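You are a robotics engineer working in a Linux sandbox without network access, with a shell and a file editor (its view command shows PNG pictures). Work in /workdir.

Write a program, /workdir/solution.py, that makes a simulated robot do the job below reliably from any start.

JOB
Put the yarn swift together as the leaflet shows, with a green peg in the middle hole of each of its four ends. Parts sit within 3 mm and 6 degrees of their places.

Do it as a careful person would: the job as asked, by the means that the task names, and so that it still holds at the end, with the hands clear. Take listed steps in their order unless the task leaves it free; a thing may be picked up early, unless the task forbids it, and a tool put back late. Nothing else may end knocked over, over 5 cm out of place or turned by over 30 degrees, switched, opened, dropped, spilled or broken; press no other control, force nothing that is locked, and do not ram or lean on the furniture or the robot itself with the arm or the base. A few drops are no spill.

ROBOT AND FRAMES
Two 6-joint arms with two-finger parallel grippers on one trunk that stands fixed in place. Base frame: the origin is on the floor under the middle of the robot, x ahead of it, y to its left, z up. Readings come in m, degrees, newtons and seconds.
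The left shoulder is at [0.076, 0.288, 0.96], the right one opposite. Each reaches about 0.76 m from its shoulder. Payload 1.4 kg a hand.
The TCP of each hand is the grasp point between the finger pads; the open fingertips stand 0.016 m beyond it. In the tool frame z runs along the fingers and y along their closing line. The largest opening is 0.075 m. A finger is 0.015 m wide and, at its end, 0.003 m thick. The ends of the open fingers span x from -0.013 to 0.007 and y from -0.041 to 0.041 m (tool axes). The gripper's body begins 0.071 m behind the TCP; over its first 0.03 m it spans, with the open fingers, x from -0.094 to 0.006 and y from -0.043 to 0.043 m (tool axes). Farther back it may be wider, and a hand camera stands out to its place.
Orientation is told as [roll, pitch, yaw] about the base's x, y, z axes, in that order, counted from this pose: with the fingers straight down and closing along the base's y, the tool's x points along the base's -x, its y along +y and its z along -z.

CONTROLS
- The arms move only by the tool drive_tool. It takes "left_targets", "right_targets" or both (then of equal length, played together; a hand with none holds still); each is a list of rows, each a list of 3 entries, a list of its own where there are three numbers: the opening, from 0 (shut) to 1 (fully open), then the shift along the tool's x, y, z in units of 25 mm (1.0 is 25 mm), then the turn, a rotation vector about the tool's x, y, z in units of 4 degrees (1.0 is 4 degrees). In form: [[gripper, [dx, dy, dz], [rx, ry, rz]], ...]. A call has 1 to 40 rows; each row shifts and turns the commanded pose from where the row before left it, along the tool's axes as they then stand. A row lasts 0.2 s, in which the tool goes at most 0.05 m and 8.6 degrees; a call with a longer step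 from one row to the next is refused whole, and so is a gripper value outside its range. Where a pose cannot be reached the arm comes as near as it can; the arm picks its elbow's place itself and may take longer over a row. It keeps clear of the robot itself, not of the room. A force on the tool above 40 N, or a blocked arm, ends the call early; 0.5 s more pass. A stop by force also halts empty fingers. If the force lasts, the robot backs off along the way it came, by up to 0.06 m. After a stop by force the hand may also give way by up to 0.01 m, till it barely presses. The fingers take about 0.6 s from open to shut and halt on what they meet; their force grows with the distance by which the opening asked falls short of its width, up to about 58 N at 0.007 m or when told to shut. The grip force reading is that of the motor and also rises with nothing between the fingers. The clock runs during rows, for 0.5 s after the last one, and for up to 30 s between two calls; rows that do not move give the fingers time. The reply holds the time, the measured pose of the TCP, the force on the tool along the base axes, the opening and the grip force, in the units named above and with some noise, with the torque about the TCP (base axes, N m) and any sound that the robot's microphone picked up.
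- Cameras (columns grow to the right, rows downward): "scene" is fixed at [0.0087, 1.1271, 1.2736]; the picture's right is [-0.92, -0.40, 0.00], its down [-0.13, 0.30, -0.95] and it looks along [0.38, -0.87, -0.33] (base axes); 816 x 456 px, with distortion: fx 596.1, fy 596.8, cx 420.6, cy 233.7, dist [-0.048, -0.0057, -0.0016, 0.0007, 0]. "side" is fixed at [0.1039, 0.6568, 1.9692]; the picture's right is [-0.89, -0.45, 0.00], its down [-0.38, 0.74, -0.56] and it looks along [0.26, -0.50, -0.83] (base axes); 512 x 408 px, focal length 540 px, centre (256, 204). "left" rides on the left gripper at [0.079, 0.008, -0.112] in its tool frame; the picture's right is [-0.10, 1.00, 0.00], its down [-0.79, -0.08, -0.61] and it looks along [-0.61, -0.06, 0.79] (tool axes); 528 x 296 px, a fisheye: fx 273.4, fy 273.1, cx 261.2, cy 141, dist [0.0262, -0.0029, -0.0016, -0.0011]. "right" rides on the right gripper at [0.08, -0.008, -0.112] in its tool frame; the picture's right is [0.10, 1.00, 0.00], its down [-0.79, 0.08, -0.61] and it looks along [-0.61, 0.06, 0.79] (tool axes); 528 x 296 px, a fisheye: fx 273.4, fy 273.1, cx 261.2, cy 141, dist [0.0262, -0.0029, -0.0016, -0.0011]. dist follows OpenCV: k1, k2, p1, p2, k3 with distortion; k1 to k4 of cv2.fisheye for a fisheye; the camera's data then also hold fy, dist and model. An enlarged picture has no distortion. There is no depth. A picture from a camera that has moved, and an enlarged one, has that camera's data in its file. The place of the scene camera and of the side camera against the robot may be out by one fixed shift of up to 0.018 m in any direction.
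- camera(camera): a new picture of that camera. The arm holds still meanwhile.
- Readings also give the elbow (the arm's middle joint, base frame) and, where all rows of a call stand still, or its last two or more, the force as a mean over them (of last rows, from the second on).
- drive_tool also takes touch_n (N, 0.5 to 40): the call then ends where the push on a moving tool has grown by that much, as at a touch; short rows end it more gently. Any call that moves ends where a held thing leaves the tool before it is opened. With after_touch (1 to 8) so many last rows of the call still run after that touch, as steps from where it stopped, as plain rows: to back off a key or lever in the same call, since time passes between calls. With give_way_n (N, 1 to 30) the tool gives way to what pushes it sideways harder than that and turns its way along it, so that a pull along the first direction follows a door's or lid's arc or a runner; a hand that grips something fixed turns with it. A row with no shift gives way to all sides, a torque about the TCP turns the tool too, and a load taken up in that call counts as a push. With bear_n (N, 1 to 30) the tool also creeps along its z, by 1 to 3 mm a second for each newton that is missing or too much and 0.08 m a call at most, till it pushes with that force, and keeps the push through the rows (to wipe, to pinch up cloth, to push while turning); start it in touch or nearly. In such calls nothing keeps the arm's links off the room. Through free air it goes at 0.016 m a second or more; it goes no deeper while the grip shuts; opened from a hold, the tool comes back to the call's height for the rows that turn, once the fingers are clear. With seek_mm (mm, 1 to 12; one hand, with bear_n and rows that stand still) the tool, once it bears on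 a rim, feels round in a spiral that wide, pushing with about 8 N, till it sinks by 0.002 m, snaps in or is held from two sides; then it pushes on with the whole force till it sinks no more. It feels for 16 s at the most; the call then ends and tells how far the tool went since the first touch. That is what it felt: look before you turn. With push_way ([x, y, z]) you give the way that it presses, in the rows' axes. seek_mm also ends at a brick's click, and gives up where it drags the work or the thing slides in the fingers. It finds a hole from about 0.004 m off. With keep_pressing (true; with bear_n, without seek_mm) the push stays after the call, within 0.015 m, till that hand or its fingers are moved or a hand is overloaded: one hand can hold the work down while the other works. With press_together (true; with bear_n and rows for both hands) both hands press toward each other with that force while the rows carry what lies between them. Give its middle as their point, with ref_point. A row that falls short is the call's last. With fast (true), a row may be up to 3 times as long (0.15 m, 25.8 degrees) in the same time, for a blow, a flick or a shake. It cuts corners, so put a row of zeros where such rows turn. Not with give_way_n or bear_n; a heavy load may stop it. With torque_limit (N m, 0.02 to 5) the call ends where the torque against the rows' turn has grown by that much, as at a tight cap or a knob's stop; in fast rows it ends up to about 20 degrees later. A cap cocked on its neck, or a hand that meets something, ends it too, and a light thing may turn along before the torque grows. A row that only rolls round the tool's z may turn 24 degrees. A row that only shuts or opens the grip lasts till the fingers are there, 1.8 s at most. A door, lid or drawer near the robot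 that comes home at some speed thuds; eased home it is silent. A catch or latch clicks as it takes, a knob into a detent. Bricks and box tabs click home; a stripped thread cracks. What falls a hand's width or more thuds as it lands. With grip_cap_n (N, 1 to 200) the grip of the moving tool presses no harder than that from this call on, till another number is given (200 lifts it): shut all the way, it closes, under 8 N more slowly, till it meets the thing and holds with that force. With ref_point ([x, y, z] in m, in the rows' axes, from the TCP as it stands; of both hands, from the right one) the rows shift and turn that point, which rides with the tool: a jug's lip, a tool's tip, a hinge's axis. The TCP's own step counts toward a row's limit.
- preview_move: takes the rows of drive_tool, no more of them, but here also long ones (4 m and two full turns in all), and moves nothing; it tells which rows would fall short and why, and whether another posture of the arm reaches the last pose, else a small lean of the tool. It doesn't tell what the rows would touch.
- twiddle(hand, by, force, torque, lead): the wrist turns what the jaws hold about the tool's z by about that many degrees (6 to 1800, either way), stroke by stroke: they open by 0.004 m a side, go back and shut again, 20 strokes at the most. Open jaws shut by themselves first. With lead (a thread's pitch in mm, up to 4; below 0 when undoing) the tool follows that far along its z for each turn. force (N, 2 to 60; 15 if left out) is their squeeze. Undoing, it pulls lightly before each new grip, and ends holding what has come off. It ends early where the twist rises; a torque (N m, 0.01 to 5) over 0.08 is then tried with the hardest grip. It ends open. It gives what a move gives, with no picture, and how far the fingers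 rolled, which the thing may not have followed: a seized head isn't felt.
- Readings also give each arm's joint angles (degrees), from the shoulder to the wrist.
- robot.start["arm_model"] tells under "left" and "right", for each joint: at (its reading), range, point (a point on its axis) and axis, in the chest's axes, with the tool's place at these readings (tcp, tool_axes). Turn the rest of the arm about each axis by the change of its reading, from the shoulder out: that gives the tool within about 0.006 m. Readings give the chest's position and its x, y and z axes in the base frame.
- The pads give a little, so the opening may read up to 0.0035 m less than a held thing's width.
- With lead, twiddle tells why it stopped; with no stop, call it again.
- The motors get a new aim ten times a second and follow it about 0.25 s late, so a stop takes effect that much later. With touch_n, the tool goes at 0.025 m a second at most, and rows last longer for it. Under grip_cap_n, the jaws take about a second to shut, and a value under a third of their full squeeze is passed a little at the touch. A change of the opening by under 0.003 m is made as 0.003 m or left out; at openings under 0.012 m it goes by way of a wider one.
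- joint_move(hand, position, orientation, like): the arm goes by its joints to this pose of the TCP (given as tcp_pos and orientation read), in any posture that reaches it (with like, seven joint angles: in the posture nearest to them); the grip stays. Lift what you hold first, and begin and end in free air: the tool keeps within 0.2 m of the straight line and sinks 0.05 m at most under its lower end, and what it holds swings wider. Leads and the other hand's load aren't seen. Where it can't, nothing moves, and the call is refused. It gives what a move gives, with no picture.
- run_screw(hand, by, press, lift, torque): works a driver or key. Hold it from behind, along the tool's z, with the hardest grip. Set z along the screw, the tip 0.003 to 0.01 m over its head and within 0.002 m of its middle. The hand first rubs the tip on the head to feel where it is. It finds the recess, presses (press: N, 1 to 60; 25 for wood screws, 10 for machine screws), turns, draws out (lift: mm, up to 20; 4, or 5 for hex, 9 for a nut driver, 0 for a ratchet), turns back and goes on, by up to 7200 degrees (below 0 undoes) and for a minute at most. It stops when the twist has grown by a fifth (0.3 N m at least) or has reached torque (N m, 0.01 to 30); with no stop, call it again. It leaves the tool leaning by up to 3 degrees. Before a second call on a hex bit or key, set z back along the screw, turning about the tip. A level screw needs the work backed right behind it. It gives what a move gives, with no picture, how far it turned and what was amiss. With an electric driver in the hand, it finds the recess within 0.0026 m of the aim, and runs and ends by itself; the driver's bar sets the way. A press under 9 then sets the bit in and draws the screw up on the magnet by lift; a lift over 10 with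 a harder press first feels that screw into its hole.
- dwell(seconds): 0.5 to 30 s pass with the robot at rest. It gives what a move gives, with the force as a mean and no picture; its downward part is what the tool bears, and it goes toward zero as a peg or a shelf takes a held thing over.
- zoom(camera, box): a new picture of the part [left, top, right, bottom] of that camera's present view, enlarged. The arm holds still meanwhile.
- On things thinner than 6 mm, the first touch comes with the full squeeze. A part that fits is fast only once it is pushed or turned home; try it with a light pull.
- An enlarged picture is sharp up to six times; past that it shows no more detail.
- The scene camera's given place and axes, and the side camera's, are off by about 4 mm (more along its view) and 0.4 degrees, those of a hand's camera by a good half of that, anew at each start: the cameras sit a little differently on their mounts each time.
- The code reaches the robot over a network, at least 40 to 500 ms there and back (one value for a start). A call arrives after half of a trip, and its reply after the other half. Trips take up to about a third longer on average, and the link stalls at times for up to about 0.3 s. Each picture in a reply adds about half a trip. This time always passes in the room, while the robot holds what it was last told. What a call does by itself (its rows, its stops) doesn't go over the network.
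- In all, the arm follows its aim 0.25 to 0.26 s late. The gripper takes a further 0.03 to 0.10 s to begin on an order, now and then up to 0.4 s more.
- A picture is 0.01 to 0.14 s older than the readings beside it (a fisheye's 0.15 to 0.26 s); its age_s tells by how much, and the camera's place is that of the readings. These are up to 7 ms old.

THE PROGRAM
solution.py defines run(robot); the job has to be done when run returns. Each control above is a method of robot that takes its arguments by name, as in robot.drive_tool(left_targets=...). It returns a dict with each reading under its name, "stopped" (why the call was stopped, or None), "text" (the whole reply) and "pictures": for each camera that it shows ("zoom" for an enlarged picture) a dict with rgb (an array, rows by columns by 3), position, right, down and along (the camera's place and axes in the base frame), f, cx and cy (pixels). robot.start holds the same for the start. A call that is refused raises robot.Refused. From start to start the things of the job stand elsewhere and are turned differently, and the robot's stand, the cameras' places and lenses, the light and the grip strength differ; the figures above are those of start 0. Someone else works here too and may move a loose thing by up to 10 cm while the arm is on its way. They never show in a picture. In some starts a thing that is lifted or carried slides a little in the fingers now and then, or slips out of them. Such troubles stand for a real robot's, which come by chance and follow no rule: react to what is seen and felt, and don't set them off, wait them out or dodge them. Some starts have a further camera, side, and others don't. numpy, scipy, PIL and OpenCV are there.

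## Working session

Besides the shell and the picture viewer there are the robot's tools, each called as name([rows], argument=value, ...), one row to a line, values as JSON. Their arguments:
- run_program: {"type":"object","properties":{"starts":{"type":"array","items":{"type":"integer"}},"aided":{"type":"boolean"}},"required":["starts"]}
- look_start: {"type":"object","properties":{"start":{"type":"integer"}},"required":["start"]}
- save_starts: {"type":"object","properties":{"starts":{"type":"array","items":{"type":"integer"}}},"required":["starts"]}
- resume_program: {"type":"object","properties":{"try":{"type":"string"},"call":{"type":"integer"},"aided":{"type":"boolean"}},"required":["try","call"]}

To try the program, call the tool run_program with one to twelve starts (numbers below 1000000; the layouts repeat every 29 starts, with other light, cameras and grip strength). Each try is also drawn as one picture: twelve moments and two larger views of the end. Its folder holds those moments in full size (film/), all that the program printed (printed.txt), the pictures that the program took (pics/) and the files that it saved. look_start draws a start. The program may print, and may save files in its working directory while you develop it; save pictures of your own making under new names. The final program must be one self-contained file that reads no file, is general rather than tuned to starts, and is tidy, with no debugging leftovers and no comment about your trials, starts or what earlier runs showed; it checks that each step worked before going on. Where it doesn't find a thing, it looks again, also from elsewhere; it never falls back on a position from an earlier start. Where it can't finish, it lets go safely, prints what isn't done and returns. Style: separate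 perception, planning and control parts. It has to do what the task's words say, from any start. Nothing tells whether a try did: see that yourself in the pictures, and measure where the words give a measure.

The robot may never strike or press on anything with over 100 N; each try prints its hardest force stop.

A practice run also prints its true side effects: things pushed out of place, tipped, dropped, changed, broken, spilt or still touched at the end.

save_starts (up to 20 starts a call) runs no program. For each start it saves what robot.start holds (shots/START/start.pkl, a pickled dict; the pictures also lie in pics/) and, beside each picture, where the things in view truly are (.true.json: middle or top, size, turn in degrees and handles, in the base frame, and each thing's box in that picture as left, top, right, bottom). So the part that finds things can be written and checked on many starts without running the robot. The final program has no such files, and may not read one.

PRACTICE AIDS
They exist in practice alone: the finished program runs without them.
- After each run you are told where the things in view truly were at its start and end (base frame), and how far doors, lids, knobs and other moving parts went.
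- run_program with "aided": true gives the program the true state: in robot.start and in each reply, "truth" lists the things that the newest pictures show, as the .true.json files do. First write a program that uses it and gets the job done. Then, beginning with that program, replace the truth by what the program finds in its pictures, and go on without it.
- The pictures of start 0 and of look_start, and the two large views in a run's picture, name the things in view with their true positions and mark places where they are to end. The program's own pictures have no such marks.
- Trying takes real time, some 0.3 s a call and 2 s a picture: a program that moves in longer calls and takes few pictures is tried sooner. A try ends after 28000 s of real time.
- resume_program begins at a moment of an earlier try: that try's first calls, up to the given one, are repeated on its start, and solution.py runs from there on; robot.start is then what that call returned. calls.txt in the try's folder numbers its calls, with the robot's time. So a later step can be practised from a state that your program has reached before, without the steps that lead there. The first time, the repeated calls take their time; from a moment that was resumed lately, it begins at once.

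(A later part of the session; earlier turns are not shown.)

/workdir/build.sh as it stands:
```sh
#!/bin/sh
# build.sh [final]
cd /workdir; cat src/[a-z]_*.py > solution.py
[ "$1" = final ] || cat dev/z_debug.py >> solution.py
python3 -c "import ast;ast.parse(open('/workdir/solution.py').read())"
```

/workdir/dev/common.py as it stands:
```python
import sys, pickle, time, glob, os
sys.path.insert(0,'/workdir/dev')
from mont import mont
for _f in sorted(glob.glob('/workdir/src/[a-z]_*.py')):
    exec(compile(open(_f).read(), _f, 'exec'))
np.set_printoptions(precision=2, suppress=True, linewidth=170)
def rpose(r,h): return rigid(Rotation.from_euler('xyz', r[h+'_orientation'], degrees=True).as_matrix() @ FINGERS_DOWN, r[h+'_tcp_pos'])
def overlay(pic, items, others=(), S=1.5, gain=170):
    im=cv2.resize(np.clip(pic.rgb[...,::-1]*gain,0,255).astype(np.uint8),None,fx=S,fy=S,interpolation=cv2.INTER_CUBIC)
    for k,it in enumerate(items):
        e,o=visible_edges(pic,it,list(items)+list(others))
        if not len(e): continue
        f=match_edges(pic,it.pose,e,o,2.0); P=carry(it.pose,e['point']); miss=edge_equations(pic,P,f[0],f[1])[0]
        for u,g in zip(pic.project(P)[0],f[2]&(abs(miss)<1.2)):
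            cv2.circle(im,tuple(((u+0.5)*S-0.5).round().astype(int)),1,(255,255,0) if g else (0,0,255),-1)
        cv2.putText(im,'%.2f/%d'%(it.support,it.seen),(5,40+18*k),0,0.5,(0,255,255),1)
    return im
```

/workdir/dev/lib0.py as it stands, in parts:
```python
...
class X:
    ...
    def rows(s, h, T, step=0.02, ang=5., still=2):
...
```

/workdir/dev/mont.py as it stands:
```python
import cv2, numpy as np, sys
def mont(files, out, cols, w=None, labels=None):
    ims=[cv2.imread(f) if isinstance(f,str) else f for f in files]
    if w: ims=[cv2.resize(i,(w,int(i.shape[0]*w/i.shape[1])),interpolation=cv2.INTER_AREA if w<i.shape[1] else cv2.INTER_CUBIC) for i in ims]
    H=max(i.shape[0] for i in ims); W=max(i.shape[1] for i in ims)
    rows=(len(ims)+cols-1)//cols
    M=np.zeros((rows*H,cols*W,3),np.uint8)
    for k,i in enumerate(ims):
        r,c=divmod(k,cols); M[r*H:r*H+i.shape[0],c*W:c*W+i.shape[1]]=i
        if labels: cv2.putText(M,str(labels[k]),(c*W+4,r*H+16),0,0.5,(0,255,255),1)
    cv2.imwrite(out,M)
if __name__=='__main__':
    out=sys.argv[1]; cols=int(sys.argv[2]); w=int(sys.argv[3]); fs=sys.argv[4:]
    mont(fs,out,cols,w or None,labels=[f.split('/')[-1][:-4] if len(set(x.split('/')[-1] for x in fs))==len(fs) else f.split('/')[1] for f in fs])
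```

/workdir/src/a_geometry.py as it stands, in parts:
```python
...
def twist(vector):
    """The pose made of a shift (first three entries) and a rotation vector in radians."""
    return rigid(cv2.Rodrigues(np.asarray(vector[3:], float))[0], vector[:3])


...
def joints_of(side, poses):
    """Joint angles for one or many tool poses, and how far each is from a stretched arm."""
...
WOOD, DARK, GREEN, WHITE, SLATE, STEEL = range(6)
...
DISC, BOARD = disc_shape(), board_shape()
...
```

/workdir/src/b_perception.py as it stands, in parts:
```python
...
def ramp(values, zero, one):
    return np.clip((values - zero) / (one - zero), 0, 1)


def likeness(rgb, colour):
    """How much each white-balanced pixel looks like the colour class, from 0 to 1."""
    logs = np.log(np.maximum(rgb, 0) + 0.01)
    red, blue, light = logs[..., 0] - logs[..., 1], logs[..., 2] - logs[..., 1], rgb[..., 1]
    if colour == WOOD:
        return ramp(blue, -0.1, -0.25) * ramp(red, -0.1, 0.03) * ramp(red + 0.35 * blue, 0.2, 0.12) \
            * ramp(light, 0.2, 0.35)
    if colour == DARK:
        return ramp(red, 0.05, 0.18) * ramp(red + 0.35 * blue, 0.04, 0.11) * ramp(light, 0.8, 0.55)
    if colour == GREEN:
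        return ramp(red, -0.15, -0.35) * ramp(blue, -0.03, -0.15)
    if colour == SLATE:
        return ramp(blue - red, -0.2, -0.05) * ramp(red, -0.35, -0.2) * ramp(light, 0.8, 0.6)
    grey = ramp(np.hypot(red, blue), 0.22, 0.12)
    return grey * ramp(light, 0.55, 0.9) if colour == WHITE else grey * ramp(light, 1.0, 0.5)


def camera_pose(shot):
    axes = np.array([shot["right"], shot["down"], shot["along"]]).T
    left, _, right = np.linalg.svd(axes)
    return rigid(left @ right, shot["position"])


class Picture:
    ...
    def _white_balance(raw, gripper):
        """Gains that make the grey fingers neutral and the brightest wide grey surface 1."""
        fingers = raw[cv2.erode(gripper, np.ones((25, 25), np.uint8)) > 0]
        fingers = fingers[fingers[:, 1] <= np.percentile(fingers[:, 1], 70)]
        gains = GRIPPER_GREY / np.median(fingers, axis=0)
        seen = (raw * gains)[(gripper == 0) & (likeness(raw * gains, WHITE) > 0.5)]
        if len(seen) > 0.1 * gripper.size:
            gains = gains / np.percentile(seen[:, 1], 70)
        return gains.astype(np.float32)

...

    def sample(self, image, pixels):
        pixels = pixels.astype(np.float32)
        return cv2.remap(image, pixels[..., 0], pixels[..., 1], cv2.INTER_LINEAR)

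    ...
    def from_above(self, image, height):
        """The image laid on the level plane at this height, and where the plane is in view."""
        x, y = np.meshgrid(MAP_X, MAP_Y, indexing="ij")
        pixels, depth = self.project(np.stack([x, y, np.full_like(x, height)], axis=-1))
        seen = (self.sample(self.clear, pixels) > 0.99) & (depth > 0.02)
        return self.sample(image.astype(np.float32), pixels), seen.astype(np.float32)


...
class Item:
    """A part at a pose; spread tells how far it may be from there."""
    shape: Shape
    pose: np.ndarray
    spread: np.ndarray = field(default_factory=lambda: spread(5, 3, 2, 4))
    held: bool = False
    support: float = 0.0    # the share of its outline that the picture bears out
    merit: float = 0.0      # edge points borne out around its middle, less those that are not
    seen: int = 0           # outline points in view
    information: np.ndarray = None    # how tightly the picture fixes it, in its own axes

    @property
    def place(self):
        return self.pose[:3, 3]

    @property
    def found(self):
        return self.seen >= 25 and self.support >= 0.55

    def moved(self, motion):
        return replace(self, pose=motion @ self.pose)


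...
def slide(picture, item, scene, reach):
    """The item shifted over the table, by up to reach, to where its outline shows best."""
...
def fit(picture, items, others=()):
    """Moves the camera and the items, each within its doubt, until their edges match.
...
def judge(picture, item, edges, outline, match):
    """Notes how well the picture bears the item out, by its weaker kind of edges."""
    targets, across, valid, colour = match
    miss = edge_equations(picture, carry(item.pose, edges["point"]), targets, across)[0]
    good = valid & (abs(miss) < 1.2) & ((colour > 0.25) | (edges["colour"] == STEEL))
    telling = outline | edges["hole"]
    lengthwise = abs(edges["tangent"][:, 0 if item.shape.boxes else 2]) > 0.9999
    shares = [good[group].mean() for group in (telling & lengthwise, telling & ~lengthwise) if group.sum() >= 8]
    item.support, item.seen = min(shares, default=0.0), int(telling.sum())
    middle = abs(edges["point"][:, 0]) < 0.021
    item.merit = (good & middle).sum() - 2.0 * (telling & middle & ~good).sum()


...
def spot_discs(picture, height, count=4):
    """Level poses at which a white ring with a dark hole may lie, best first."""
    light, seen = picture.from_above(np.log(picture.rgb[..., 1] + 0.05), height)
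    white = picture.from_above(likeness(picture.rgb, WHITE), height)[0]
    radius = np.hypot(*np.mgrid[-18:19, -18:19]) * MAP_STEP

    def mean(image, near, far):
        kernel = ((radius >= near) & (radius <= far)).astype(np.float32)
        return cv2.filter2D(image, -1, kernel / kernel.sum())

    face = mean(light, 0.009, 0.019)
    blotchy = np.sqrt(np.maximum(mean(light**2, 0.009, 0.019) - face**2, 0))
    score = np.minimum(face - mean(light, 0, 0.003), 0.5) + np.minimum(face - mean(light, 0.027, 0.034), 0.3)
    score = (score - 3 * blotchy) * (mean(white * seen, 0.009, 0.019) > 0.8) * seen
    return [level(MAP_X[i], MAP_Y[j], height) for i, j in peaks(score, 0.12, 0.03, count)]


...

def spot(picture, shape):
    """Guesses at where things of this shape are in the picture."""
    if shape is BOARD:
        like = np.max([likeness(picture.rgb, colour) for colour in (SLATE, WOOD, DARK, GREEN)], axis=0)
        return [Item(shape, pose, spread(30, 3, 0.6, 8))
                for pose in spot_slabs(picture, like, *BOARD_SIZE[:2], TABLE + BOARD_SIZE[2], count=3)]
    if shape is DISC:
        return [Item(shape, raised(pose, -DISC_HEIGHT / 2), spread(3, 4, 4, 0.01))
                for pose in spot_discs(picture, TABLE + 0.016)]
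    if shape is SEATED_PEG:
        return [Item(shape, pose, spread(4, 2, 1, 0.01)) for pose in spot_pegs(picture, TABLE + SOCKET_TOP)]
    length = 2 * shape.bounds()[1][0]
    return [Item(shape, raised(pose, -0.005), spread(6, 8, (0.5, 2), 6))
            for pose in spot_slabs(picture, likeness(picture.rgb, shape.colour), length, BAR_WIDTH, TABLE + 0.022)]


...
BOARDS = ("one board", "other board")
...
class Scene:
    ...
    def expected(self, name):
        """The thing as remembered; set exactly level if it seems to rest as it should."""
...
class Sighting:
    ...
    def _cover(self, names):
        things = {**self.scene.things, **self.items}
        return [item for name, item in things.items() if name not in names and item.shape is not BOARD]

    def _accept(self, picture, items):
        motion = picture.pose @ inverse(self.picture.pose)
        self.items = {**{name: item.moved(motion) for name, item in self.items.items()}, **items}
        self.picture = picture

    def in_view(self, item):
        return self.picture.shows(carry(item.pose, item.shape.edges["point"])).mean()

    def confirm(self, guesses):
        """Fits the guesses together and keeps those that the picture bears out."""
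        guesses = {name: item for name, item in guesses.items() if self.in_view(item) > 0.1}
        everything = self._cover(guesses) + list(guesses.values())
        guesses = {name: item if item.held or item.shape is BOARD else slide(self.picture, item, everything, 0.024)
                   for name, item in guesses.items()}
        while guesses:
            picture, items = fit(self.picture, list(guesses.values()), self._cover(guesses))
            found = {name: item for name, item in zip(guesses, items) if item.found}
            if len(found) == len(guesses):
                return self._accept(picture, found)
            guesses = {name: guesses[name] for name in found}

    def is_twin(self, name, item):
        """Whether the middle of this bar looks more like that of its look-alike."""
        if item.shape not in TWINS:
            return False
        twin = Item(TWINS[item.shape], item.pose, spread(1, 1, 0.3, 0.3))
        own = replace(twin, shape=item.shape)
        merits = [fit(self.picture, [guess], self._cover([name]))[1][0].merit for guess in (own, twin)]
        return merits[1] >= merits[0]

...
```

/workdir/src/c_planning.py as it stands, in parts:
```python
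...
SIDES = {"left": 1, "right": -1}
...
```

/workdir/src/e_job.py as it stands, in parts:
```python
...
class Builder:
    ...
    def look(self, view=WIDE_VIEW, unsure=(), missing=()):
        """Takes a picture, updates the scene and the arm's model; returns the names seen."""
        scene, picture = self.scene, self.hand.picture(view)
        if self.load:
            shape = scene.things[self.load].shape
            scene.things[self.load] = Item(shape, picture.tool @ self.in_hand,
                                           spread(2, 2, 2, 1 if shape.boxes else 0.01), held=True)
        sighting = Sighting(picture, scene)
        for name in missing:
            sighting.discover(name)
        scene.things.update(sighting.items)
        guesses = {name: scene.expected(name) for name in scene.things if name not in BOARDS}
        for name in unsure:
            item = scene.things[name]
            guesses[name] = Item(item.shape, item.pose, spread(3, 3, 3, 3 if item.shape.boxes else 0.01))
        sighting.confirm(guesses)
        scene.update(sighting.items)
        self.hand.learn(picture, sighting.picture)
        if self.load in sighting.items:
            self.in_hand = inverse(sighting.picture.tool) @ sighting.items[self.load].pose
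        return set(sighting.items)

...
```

```bash
cd /workdir && python3 - <<'EOF'
import re
p='src/b_perception.py'; s=open(p).read()
s=s.replace("return grey * ramp(light, 0.55, 0.9) if colour == WHITE else","return grey * ramp(light, 0.25, 0.5) if colour == WHITE else")
s=s.replace('''def camera_pose(shot):''','''def whiteness(rgb):
    """Like the white class, but only where it is well lit."""
    return likeness(rgb, WHITE) * ramp(rgb[..., 1], 0.55, 0.9)


def camera_pose(shot):''')
s=s.replace("(likeness(raw * gains, WHITE) > 0.5)","(whiteness(raw * gains) > 0.5)")
s=s.replace("picture.from_above(likeness(picture.rgb, WHITE), height)[0]","picture.from_above(whiteness(picture.rgb), height)[0]")
s=s.replace('''    information: np.ndarray = None    # how tightly the picture fixes it, in its own axes
''','''    information: np.ndarray = None    # how tightly the picture fixes it, in its own axes
    remoteness: float = 0.0           # of the view that it was seen in
''')
s=s.replace('''    def sample(self, image, pixels):''','''    def remoteness(self, point):
        """How far a point seems to shift over the table for each radian that the camera errs."""
        sight = self.eye - point
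        return sight @ sight / max(sight[2], 0.001)

    def sample(self, image, pixels):''')
s=s.replace('''    item.merit = (good''','''    item.remoteness = picture.remoteness(item.place)
    item.merit = (good''')
old=s[s.index("    def confirm(self, guesses):"):s.index("    def is_twin(")]
new='''    def confirm(self, guesses):
        """Fits the guesses together and keeps those that the picture bears out."""
        guesses = {name: item for name, item in guesses.items() if self.in_view(item) > 0.1}
        for name, guess in guesses.items():
            if not guess.held and guess.shape is not BOARD:
                guesses[name] = self._better_start(guess, self._cover(guesses) + list(guesses.values()))
        while guesses:
            picture, items = fit(self.picture, list(guesses.values()), self._cover(guesses))
            found = {name: item for name, item in zip(guesses, items) if item.found}
            if len(found) == len(guesses):
                return self._accept(picture, found)
            guesses = {name: guesses[name] for name in found}

    def _better_start(self, guess, things):
        """The guess itself, or the guess shifted over the table if that fits better."""
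        slid, others = slide(self.picture, guess, things, 0.024), [item for item in things if item is not guess]
        if np.linalg.norm(slid.place - guess.place) < 0.003:
            return guess
        return max((guess, slid), key=lambda start: fit(self.picture, [start], others)[1][0].support)

'''
s=s.replace(old,new)
s=s.replace("\n\n\n\n\ndef spot(","\n\n\ndef spot(")
open(p,'w').write(s)
p='src/e_job.py'; s=open(p).read()
s=s.replace('''        guesses = {name: scene.expected(name) for name in scene.things if name not in BOARDS}
''','''        guesses = {name: scene.expected(name) for name, item in scene.things.items() if name not in BOARDS
                   and picture.remoteness(item.place) < max(0.55, 1.2 * item.remoteness)}
''')
open(p,'w').write(s)
EOF
cat > dev/one.py <<'EOF'
"""one.py RUN call : re-run only the look of this call, from the state pickled by replay"""
EOF
rm dev/one.py; ./build.sh; python3 dev/replay.py 0 3 6 9
```

```text
3 [['0.90/218/m16'], ['0.91/414/m195'], ['0.91/414/m195'], ['0.91/414/m195'], ['0.90/414/m193'], ['0.67/322/m-19'], ['0.24/412/m-176'], ['0.18/413/m-157'], ['0.24/412/m-176'], ['0.21/382/m-175'], ['0.48/418/m-21'], ['0.48/418/m-21'], ['0.16/236/m-173'], ['0.10/291/m12'], ['0.22/287/m32'], ['0.22/287/m32'], ['0.23/276/m-6'], ['0.24/279/m-7'], ['0.24/279/m-7'], ['0.04/148/m-13'], ['0.00/139/m-61'], ['0.04/148/m-13'], ['0.94/199/m207'], ['0.95/198/m194'], ['0.86/200/m151'], ['1.00/169/m174'], ['0.94/199/m207'], ['0.88/200/m160'], ['1.00/169/m174'], ['1.00/169/m174'], ['1.00/169/m174'], ['0.90/200/m174'], ['1.00/169/m175'], ['1.00/169/m175'], ['0.95/102/m108'], ['0.00/83/m-140'], ['0.06/95/m-144'], ['0.06/95/m-144'], ['0.15/111/m-95'], ['0.20/113/m-89'], ['0.20/113/m-89'], ['0.00/70/m-102'], ['0.08/47/m-71'], ['0.08/47/m-71'],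 ['0.91/414/m200'], ['0.91/414/m200'], ['0.91/414/m198', '0.97/198/m208', '0.88/200/m202', '0.86/200/m150', '0.95/102/m110']]
6 [['0.63/212/m16'], ['0.04/154/m-32'], ['0.94/294/m67'], ['0.96/294/m67'], ['0.57/400/m-69'], ['0.70/203/m-28'], ['0.69/201/m-33'], ['0.70/203/m-28'], ['0.70/202/m-29'], ['0.95/279/m160'], ['0.24/312/m4'], ['0.15/274/m3'], ['1.00/536/m110'], ['1.00/536/m111'], ['1.00/536/m110'], ['1.00/536/m109'], ['0.90/518/m10'], ['0.81/536/m-120'], ['0.81/536/m-124'], ['0.87/519/m5'], ['0.47/536/m0'], ['0.46/535/m-67'], ['0.86/519/m5'], ['0.87/519/m5'], ['0.81/536/m-121'], ['0.26/226/m7'], ['0.47/518/m-56'], ['0.93/408/m172'], ['0.93/408/m172'], ['0.94/409/m176', '0.95/294/m67', '1.00/536/m109', '0.87/519/m5']]
9 [['0.88/412/m187'], ['0.92/412/m195'], ['0.10/169/m-224'], ['0.87/144/m138'], ['1.00/113/m128'], ['1.00/113/m128'], ['0.92/412/m191', '0.88/144/m138', '1.00/113/m129']]
```

run_program(starts=[0], aided=true)

```text
start 0: the program ran to its end; ended at 128 s after 104 calls; force stops 0; side effects: swift foot is still touched; picture: runs/012_start0/film.png
truly, at the start (base frame, m): swift base middle [0.494, -0.008, 0.77], turned -12.0 degrees; dark cross foot middle [0.486, 0.196, 0.763], turned -14.0 degrees; bearing disc middle [0.653, -0.287, 0.752], turned -36.0 degrees; swift arm middle [0.505, 0.273, 0.763], turned -14.0 degrees; swift arm middle [0.524, 0.351, 0.763], turned -14.0 degrees; green yarn peg middle [0.411, -0.324, 0.798], turned -84.0 degrees; green yarn peg middle [0.421, -0.423, 0.798], turned -84.0 degrees; green yarn peg middle [0.51, -0.313, 0.798], turned -84.0 degrees; green yarn peg middle [0.521, -0.412, 0.798], turned -84.0 degrees; closet door middle [0.377, -0.766, 1.056], slid to 0.88 (shut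 0.0, open 0.88); swift bar board middle [0.505, 0.273, 0.747], turned -104.0 degrees; swift peg board middle [0.516, -0.373, 0.752], turned -84.0 degrees
truly, at the end (base frame, m): swift base middle [0.454, -0.032, 0.77], turned -2.0 degrees; dark cross foot middle [0.297, 0.34, 0.997], turned -2.0 degrees; bearing disc middle [0.653, -0.287, 0.752], turned -36.0 degrees; swift arm middle [0.505, 0.273, 0.763], turned -14.0 degrees; swift arm middle [0.524, 0.351, 0.763], turned -14.0 degrees; green yarn peg middle [0.411, -0.324, 0.798], turned -84.0 degrees; green yarn peg middle [0.421, -0.423, 0.798], turned -84.0 degrees; green yarn peg middle [0.51, -0.313, 0.798], turned -84.0 degrees; green yarn peg middle [0.521, -0.412, 0.798], turned -84.0 degrees; swift peg board middle [0.516, -0.373, 0.752], turned -84.0 degrees; swift bar board middle [0.505, 0.273, 0.747], turned -104.0 degrees; closet door middle [0.377, -0.766, 1.056], slid to 0.88 (shut 0.0, open 0.88)
truly, parts that move: closet door slides from 0 (shut) to 880 (open) mm: 880 at the start, 880 to 880 on the way, 880 at the end
Not finished: the cross foot would not go in.
```

```bash
cd /workdir && sed -n '/STEP cross/,$p' runs/012_start0/trace.txt | cut -c1-160 | head -70; tail -1 runs/012_start0/trace.txt
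```

```text
STEP cross foot seat [0.450 -0.031 0.749] yaw 90
TAKE cross foot #32 t=53.8 left tilt 15 x-65 spins 0 180 cost 5 at [0.479 0.194 0.763]
     jaw 52 -> 52.4
  #35 l ft99 lo95 up97 W[-5 1] grasp[-6.0 -4.0 61.9][-0.2 0.0 0.2]
     nudge err[3.0 -1.8 4.5] F[2 -0 0] w52.4
  #37 l ft95 lo95 up96 W[-5 1] grasp[3.2 -1.0 33.6][0.1 -0.4 -0.2]
     nudge err[0.1 1.1 -1.2] F[-0 -0 1] w52.4
  #39 l ft99 lo61 up92 W[-6 1] grasp[-0.4 1.1 1.4][-0.1 -0.1 -0.2]
     jaw 0 -> 33.1
  #42 l ft99 lo96 up97 W[-5 1] seat[-229.2 27.1 45.0][-0.9 1.1 77.0] hand[0.6 0.7 -1.3][0.2 0.2 -0.8]
  #44 l ba99 ft95 W[-9 -7] seat[-9.8 4.6 80.8][-0.3 1.1 0.3] hand[0.6 0.7 -1.3][0.1 0.4 -0.8]
     nudge err[1.4 -1.7 -1.7] F[1 0 -0] w33.1
  #46 l ba99 ft99 W[-10 -7] seat[1.2 0.4 58.1][-0.1 -0.3 -0.3] hand[0.6 0.8 -1.4][0.1 0.4 -0.8]
     nudge err[-0.4 0.2 -2.4] F[0 -0 -0] w33.1
  #48 l ba99 ft99 W[-10 -7] seat[-0.4 -2.2 53.8][-0.4 -0.2 -0.3] hand[0.6 0.7 -1.4][0.1 0.5 -0.8]
     nudge err[0.7 0.4 -0.5] F[-0 0 -1] w33.1
  #50 l ba99 ft99 W[-9 -7] seat[-0.2 -0.7 55.6][-0.1 0.0 0.2] hand[0.6 0.7 -1.3][0.1 0.4 -0.8]
     nudge err[2.6 -1.0 6.4] F[1 0 0] w33.1
  #52 l ba99 ft99 W[-8 -7] seat[1.3 1.4 50.5][0.5 -0.5 0.2] hand[0.6 0.8 -1.4][0.1 0.4 -0.8]
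     nudge err[0.0 0.2 -5.2] F[-1 1 -1] w33.1
  #54 l ba99 ft99 W[-9 -7] seat[-0.4 -1.0 50.9][0.0 -0.2 -0.2] hand[0.6 0.8 -1.3][0.1 0.4 -0.8]
     nudge err[2.3 -0.4 0.2] F[-0 0 -1] w33.1
  #56 l ba99 ft99 W[-9 -8] seat[-0.9 1.6 56.2][0.2 0.2 -0.0] hand[0.6 0.8 -1.3][0.1 0.4 -0.8]
     nudge err[1.8 0.1 -0.2] F[2 -1 -1] w33.1
  #58 l ba99 ft99 W[-9 -8] seat[-0.4 0.8 55.8][-0.2 -0.1 -0.1] hand[0.6 0.8 -1.3][0.1 0.4 -0.8]
     nudge err[1.9 -0.1 5.6] F[1 0 1] w33.1
  #60 l ba99 ft99 W[-9 -8] seat[0.0 0.9 49.6][0.2 -0.4 0.2] hand[0.6 0.8 -1.2][0.1 0.3 -0.7]
     nudge err[1.4 -0.5 5.1] F[1 1 5] w33.1
  #62 l ba99 ft99 W[-9 -8] seat[-0.4 1.0 49.1][0.3 -0.4 0.4] hand[0.6 0.8 -1.2][0.2 0.2 -0.7]
     nudge err[-0.3 -0.5 -5.5] F[-5 4 0] w33.1
  #64 l ba99 ft99 W[-9 -9] seat[0.0 -1.1 50.1][-0.1 0.2 0.0] hand[0.6 0.8 -1.1][0.2 0.2 -0.7]
     nudge err[0.4 0.4 -2.1] F[-1 0 -1] w33.1
  #66 l ba99 ft99 W[-8 -8] seat[-0.2 -1.4 53.6][-0.3 0.3 -0.2] hand[0.6 0.9 -1.1][0.2 0.2 -0.7]
     nudge err[1.1 -0.6 -0.8] F[-1 0 -1] w33.1
  #68 l ba99 ft99 W[-8 -8] seat[0.8 -0.6 55.2][-0.3 0.1 -0.2] hand[0.6 0.9 -1.1][0.2 0.2 -0.7]
     nudge err[2.4 -1.7 6.4] F[-0 -0 2] w33.1
  #70 l ba99 ft99 W[-8 -8] seat[2.1 0.6 50.9][0.2 -0.7 -0.1] hand[0.7 0.9 -0.8][0.1 -0.0 -0.7]
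     nudge err[1.6 -1.8 -5.8] F[-0 -0 0] w33.1
  #72 l ba99 ft99 W[-8 -8] seat[1.9 0.4 51.0][0.2 -0.6 -0.1] hand[0.7 0.9 -0.9][0.1 -0.0 -0.7]
     nudge err[-1.1 2.1 -2.4] F[-2 1 -1] w33.1
  #74 l ba99 ft99 W[-8 -7] seat[-2.6 -2.1 53.3][-0.6 0.8 0.2] hand[0.7 0.9 -0.9][0.1 -0.0 -0.7]
     nudge err[1.4 -0.4 -1.6] F[1 0 -1] w33.1
  #76 l ba99 ft99 W[-8 -8] seat[-0.2 1.0 54.6][0.1 0.1 0.1] hand[0.6 0.9 -0.9][0.1 -0.0 -0.6]
     nudge err[2.1 -0.5 6.1] F[1 -1 1] w33.1
  #78 l ba99 ft99 W[-8 -8] seat[0.1 1.5 49.8][0.5 -0.2 0.1] hand[0.7 0.9 -0.8][0.1 -0.1 -0.6]
     nudge err[0.0 1.7 -6.8] F[-0 -1 -2] w33.1
  #80 l ba99 ft99 W[-8 -8] seat[-1.2 -0.5 49.5][-0.1 -0.1 -0.1] hand[0.7 0.9 -0.8][0.1 -0.1 -0.6]
     nudge err[1.1 0.8 -1.0] F[2 -1 -1] w33.1
  #82 l ba99 ft99 W[-8 -8] seat[-1.1 -0.5 54.6][-0.2 0.2 -0.1] hand[0.7 0.9 -0.8][0.2 -0.1 -0.6]
     nudge err[1.5 0.0 -0.0] F[-1 -0 -1] w33.1
  #84 l ba99 ft99 W[-8 -8] seat[-0.3 0.1 56.0][-0.1 0.2 -0.0] hand[0.7 0.9 -0.8][0.2 -0.1 -0.6]
     nudge err[2.3 -0.4 5.8] F[1 -0 1] w33.1
  #86 l ba99 ft99 W[-8 -8] seat[-0.1 1.0 49.7][0.6 -0.3 0.0] hand[0.7 0.9 -0.8][0.1 -0.1 -0.6]
     nudge err[-0.1 0.4 -4.3] F[-1 1 -1] w33.1
  #88 l ba99 ft99 W[-8 -9] seat[-0.5 -1.1 52.0][-0.2 -0.1 0.1] hand[0.7 1.0 -0.8][0.1 -0.1 -0.6]
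     nudge err[1.6 -1.0 0.3] F[-5 3 -2] w33.1
  #90 l ba99 ft99 W[-8 -8] seat[0.9 0.9 57.1][-0.0 -0.3 0.1] hand[0.7 1.0 -0.7][0.1 -0.2 -0.6]
     nudge err[1.6 -0.4 0.3] F[4 -4 -2] w33.1
  #92 l ba99 ft99 W[-8 -8] seat[0.2 0.5 55.8][0.1 0.2 -0.2] hand[0.7 1.0 -0.8][0.2 -0.1 -0.6]
     nudge err[1.5 0.2 6.1] F[2 -2 1] w33.1
  #94 l ba99 ft99 W[-7 -7] seat[-0.2 0.3 49.5][0.3 -0.1 -0.1] hand[0.7 1.0 -0.7][0.1 -0.2 -0.6]
     nudge err[1.5 -1.1 5.5] F[2 0 3] w33.1
  #96 l ba99 ft99 W[-8 -9] seat[-0.3 0.5 49.3][0.4 -0.3 -0.1] hand[0.7 1.0 -0.6][0.1 -0.3 -0.6]
     nudge err[2.2 -0.2 5.4] F[-0 2 2] w33.1
  #98 l ba99 ft99 W[-8 -8] seat[-0.6 0.9 49.3][0.3 -0.4 0.0] hand[0.7 1.0 -0.3][0.2 -0.5 -0.5]
     nudge err[0.0 0.0 -5.8] F[-0 1 -1] w33.1
  #100 l ba99 ft99 W[-8 -8] seat[-0.5 -0.8 49.7][-0.6 0.3 0.1] hand[0.7 1.0 -0.3][0.2 -0.5 -0.5]
     nudge err[0.7 0.2 6.2] F[0 1 1] w33.1
  #102 l ba99 ft99 W[-9 -8] seat[-0.4 -0.5 49.3][-0.4 0.1 0.2] hand[0.7 1.0 -0.3][0.1 -0.6 -0.5]
     nudge err[2.1 0.2 4.7] F[0 2 3] w33.1
END real 177s cpu 13s calls 104
```

```bash
cd /workdir && cat > dev/fr.py <<'EOF'
from common import *
def series(folder):
    D=pickle.load(open(folder+'/rec.pkl','rb')); out={}
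    for side in SIDES:
        aim=rpose(D['start'],side); rows=[]
        for n,(name,kw,r) in enumerate(D['calls']):
            if name=='drive_tool' and side+'_targets' in kw:
                path=[joints_of(side,aim)[0]]
                for g,d,w in kw[side+'_targets']:
                    aim=aim@twist(np.r_[np.array(d)*0.025,np.radians(np.array(w)*4)]); path.append(joints_of(side,aim)[0])
                read=rpose(r,side)
                rows.append((n+1,np.array(path),joints_of(side,read)[0],aim,read,r))
                if r['stopped']: aim=read
        out[side]=rows
    return out
if __name__=='__main__':
    S=series(sys.argv[1])[sys.argv[2]]; last=None
    for n,path,q,aim,read,r in S[:int(sys.argv[3])]:
        f=lambda v:' '.join('%6.2f'%x for x in v)
        print('%3d'%n,'dcmd',f(path[-1]-path[0]),'| dq',f(q-last if last is not None else q*0),'| e',f(q-path[-1]))
        last=q
EOF
python3 dev/fr.py runs/012_start0 left 48
```

```text
  1 dcmd  47.19 -41.40  29.43   2.43  -1.82 -46.91 | dq   0.00  -0.00   0.00   0.00  -0.00  -0.00 | e   0.10   0.15   0.18  -0.20  -0.09  -0.10
  5 dcmd -11.62   3.73  -1.00 -12.93   2.00  11.45 | dq -11.90   3.43  -0.84 -12.61   1.96  11.72 | e  -0.18  -0.15   0.33   0.11  -0.14   0.17
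  7 dcmd  11.98  -5.60   1.59  12.05  -2.41 -11.85 | dq  11.75  -5.49   1.07  11.82  -2.12 -11.77 | e  -0.40  -0.04  -0.19  -0.11   0.15   0.25
 11 dcmd -43.51  21.83 -17.22 -14.82   2.02  11.58 | dq -42.81  21.72 -16.88 -14.54   1.80  11.44 | e   0.30  -0.14   0.15   0.17  -0.07   0.11
 13 dcmd   0.00   0.00  -0.00  -0.00   0.00   0.00 | dq   0.01  -0.08   0.10  -0.12   0.02  -0.20 | e   0.31  -0.22   0.25   0.05  -0.05  -0.09
 14 dcmd  -5.81  49.35 -29.97 -12.57   6.38  26.85 | dq  -6.18  48.78 -29.31 -13.25   6.35  26.83 | e  -0.05  -0.79   0.91  -0.63  -0.08  -0.11
 16 dcmd  -0.50   1.64   6.55  -8.13  -0.11   0.61 | dq  -0.41   2.29   5.02  -7.00  -0.02   0.43 | e   0.04  -0.14  -0.62   0.51   0.01  -0.28
 18 dcmd  -0.19   1.53   3.69  -5.53  -0.05   0.33 | dq  -0.17   1.50   4.02  -5.50   0.09   0.65 | e   0.07  -0.17  -0.29   0.53   0.15   0.04
 20 dcmd   0.00   0.00  -0.00   0.00  -0.00  -0.00 | dq   0.00  -0.12   0.35  -0.48  -0.06   0.06 | e   0.07  -0.30   0.06   0.05   0.09   0.09
 21 dcmd   0.07  -4.02  -2.62   6.45   0.09   0.09 | dq   0.14  -2.75  -2.44   6.74  -0.12  -0.12 | e   0.14   0.97   0.23   0.33  -0.12  -0.12
 23 dcmd  -6.04  -1.05   4.16  -0.52   3.46  16.78 | dq  -6.01  -1.10   4.25  -0.45   3.17  16.71 | e   0.17   0.92   0.32   0.40  -0.41  -0.19
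 25 dcmd  -0.17   2.08   1.44  -5.04   0.45   0.09 | dq  -0.18   1.18   1.47  -5.12   0.40   0.17 | e   0.16   0.02   0.35   0.32  -0.45  -0.10
 27 dcmd   0.03   1.10  -0.04  -0.15   0.04  -0.04 | dq  -0.05   0.74   0.10  -0.15   0.11  -0.01 | e   0.07  -0.33   0.50   0.32  -0.37  -0.07
 29 dcmd   0.00   0.00  -0.00  -0.00  -0.00  -0.00 | dq  -0.02  -0.06   0.09  -0.10   0.07   0.00 | e   0.06  -0.39   0.59   0.21  -0.30  -0.07
 30 dcmd  -0.00   0.00   0.00   0.00   0.00   0.00 | dq   0.02  -0.01   0.09  -0.30  -0.08  -0.06 | e   0.08  -0.40   0.68  -0.09  -0.38  -0.13
 31 dcmd   0.08  -5.34  -3.28   8.82  -0.38  -0.13 | dq   0.03  -4.72  -3.46   8.59  -0.02  -0.04 | e   0.03   0.22   0.50  -0.32  -0.02  -0.04
 33 dcmd  -0.00   0.00   0.00  -0.00   0.00   0.00 | dq   0.01   0.01  -0.04   0.03  -0.00  -0.01 | e   0.04   0.23   0.46  -0.29  -0.03  -0.05
 34 dcmd  30.07 -25.87  37.32 -15.34  -9.82 -42.18 | dq  29.96 -25.85  37.25 -15.29  -9.83 -41.89 | e  -0.07   0.26   0.39  -0.24  -0.03   0.24
 36 dcmd   0.60   5.01   1.50  -6.55  -0.02  -0.85 | dq   0.41   4.58   0.84  -5.91   0.05  -0.87 | e  -0.27  -0.17  -0.27   0.40   0.04   0.22
 38 dcmd   0.13   4.01   2.36  -5.94  -0.04   0.10 | dq   0.34   3.98   2.69  -6.28  -0.18  -0.23 | e  -0.06  -0.19   0.06   0.06  -0.10  -0.11
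 40 dcmd  -0.00   0.00  -0.00   0.00   0.00   0.00 | dq  -0.08  -0.09   0.25  -0.36  -0.00  -0.02 | e  -0.14  -0.29   0.31  -0.30  -0.10  -0.13
 41 dcmd  -0.14  -5.65  -2.45   7.82  -0.10  -0.13 | dq   0.08  -4.58  -2.38   8.47  -0.16  -0.07 | e   0.08   0.78   0.37   0.35  -0.16  -0.07
 43 dcmd -19.75  21.11 -42.66  28.35 -12.87 -56.25 | dq -19.61  20.21 -43.00  28.66 -12.28 -56.26 | e   0.22  -0.12   0.03   0.65   0.43  -0.08
 45 dcmd  -1.00   0.85   3.74  -5.67  -0.60   0.86 | dq  -1.08   1.07   3.71  -5.91  -0.80   0.75 | e   0.13   0.10  -0.00   0.40   0.24  -0.20
 47 dcmd  -0.05  -0.15   0.68  -0.52   0.35   0.31 | dq   0.00   0.06   0.80  -0.43  -0.05  -0.01 | e   0.18   0.32   0.12   0.50  -0.16  -0.52
 49 dcmd  -0.06  -0.00  -0.55   0.28   0.41   0.28 | dq  -0.07  -0.06  -0.38   0.24   0.53   0.59 | e   0.17   0.26   0.29   0.46  -0.05  -0.21
 51 dcmd   0.02   1.07   1.06  -2.20   0.03  -0.22 | dq  -0.01   0.49   0.52  -1.59   0.04   0.05 | e   0.14  -0.33  -0.24   1.07  -0.04   0.07
 53 dcmd  -0.03  -0.15  -1.25   2.13   0.17  -0.24 | dq  -0.01  -0.11  -0.09   0.84   0.03  -0.43 | e   0.15  -0.29   0.91  -0.22  -0.17  -0.13
 55 dcmd  -0.06  -0.03  -1.24   1.39   0.22   0.22 | dq  -0.11   0.16  -1.67   1.62   0.54   0.07 | e   0.10  -0.10   0.48   0.02   0.15  -0.28
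 57 dcmd  -0.11  -0.08   0.24  -0.10  -0.23   0.18 | dq  -0.05   0.17  -0.24   0.25  -0.25   0.02 | e   0.16   0.15  -0.01   0.37   0.13  -0.45
 59 dcmd  -0.16   0.75   1.66  -2.55   0.20   0.23 | dq  -0.03   0.28   1.15  -1.71   0.08   0.29 | e   0.29  -0.32  -0.52   1.21   0.01  -0.39
 61 dcmd  -0.14   0.79  -0.03  -0.35   0.23  -0.07 | dq  -0.06   0.05   0.08  -0.12   0.13   0.25 | e   0.36  -1.07  -0.41   1.44  -0.09  -0.07
 63 dcmd  -0.14  -0.50  -2.10   3.13   0.13  -0.30 | dq  -0.37   0.39  -1.27   1.68   0.42  -0.12 | e   0.13  -0.19   0.43  -0.01   0.20   0.11
 65 dcmd   0.13  -0.41  -0.56   0.79  -0.15  -0.12 | dq   0.10  -0.08  -0.76   1.11  -0.07  -0.25 | e   0.10   0.15   0.23   0.31   0.28  -0.02
 67 dcmd   0.09  -0.41   0.28  -0.37  -0.06   0.11 | dq   0.05   0.04  -0.42   0.18  -0.11  -0.01 | e   0.06   0.59  -0.47   0.86   0.23  -0.13
 69 dcmd   0.08   0.59   1.87  -2.76   0.08   0.13 | dq   0.05   0.06   1.24  -2.01  -0.12   0.12 | e   0.03   0.06  -1.10   1.61   0.04  -0.14
 71 dcmd   0.00  -0.27  -0.95   1.80   0.43   0.01 | dq  -0.01  -0.09   0.05   0.11   0.08  -0.00 | e   0.02   0.24  -0.11  -0.09  -0.31  -0.16
 73 dcmd  -0.01  -0.27  -0.90   1.64   0.43   0.04 | dq  -0.03   0.06  -1.05   2.37   0.76   0.30 | e  -0.00   0.57  -0.26   0.64   0.02   0.09
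 75 dcmd   0.01  -0.31   0.19  -0.78  -0.33  -0.21 | dq   0.00  -0.06  -0.19  -0.67  -0.22  -0.19 | e  -0.01   0.83  -0.64   0.75   0.13   0.12
 77 dcmd  -0.01   0.73   1.46  -2.19  -0.19  -0.07 | dq  -0.07   0.04   1.27  -1.75   0.07   0.07 | e  -0.08   0.13  -0.84   1.19   0.39   0.26
 79 dcmd  -0.04  -0.23  -1.14   1.89  -0.09  -0.09 | dq   0.12  -0.15   0.35   0.40  -0.31  -0.34 | e   0.08   0.21   0.65  -0.29   0.17   0.01
 81 dcmd  -0.17  -0.30  -1.04   1.24   0.21   0.23 | dq  -0.09   0.03  -1.54   1.86   0.25   0.20 | e   0.16   0.54   0.15   0.32   0.21  -0.02
 83 dcmd  -0.04  -0.18   0.09  -0.24  -0.07   0.11 | dq  -0.16   0.03  -0.29   0.12  -0.03  -0.01 | e   0.05   0.75  -0.23   0.68   0.26  -0.15
 85 dcmd  -0.01   0.77   1.75  -2.73  -0.07   0.05 | dq  -0.05  -0.13   1.97  -2.73   0.14   0.15 | e   0.00  -0.14  -0.02   0.68   0.47  -0.05
 87 dcmd  -0.07   0.01  -1.65   2.29  -0.03   0.02 | dq  -0.01   0.00  -0.67   1.39  -0.26   0.14 | e   0.06  -0.15   0.96  -0.22   0.24   0.07
 89 dcmd  -0.05  -0.10  -0.81   0.81   0.21  -0.09 | dq  -0.06   0.08  -1.24   0.94   0.03   0.01 | e   0.05   0.03   0.53  -0.10   0.07   0.18
 91 dcmd  -0.07  -0.07   0.29  -0.06   0.28  -0.11 | dq  -0.06   0.02  -0.04   0.15   0.40  -0.26 | e   0.05   0.11   0.20   0.11   0.19   0.02
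 93 dcmd   0.07   0.82   1.59  -2.42  -0.22   0.13 | dq   0.09   0.18   1.34  -1.70  -0.12  -0.05 | e   0.07  -0.53  -0.05   0.83   0.30  -0.15
```

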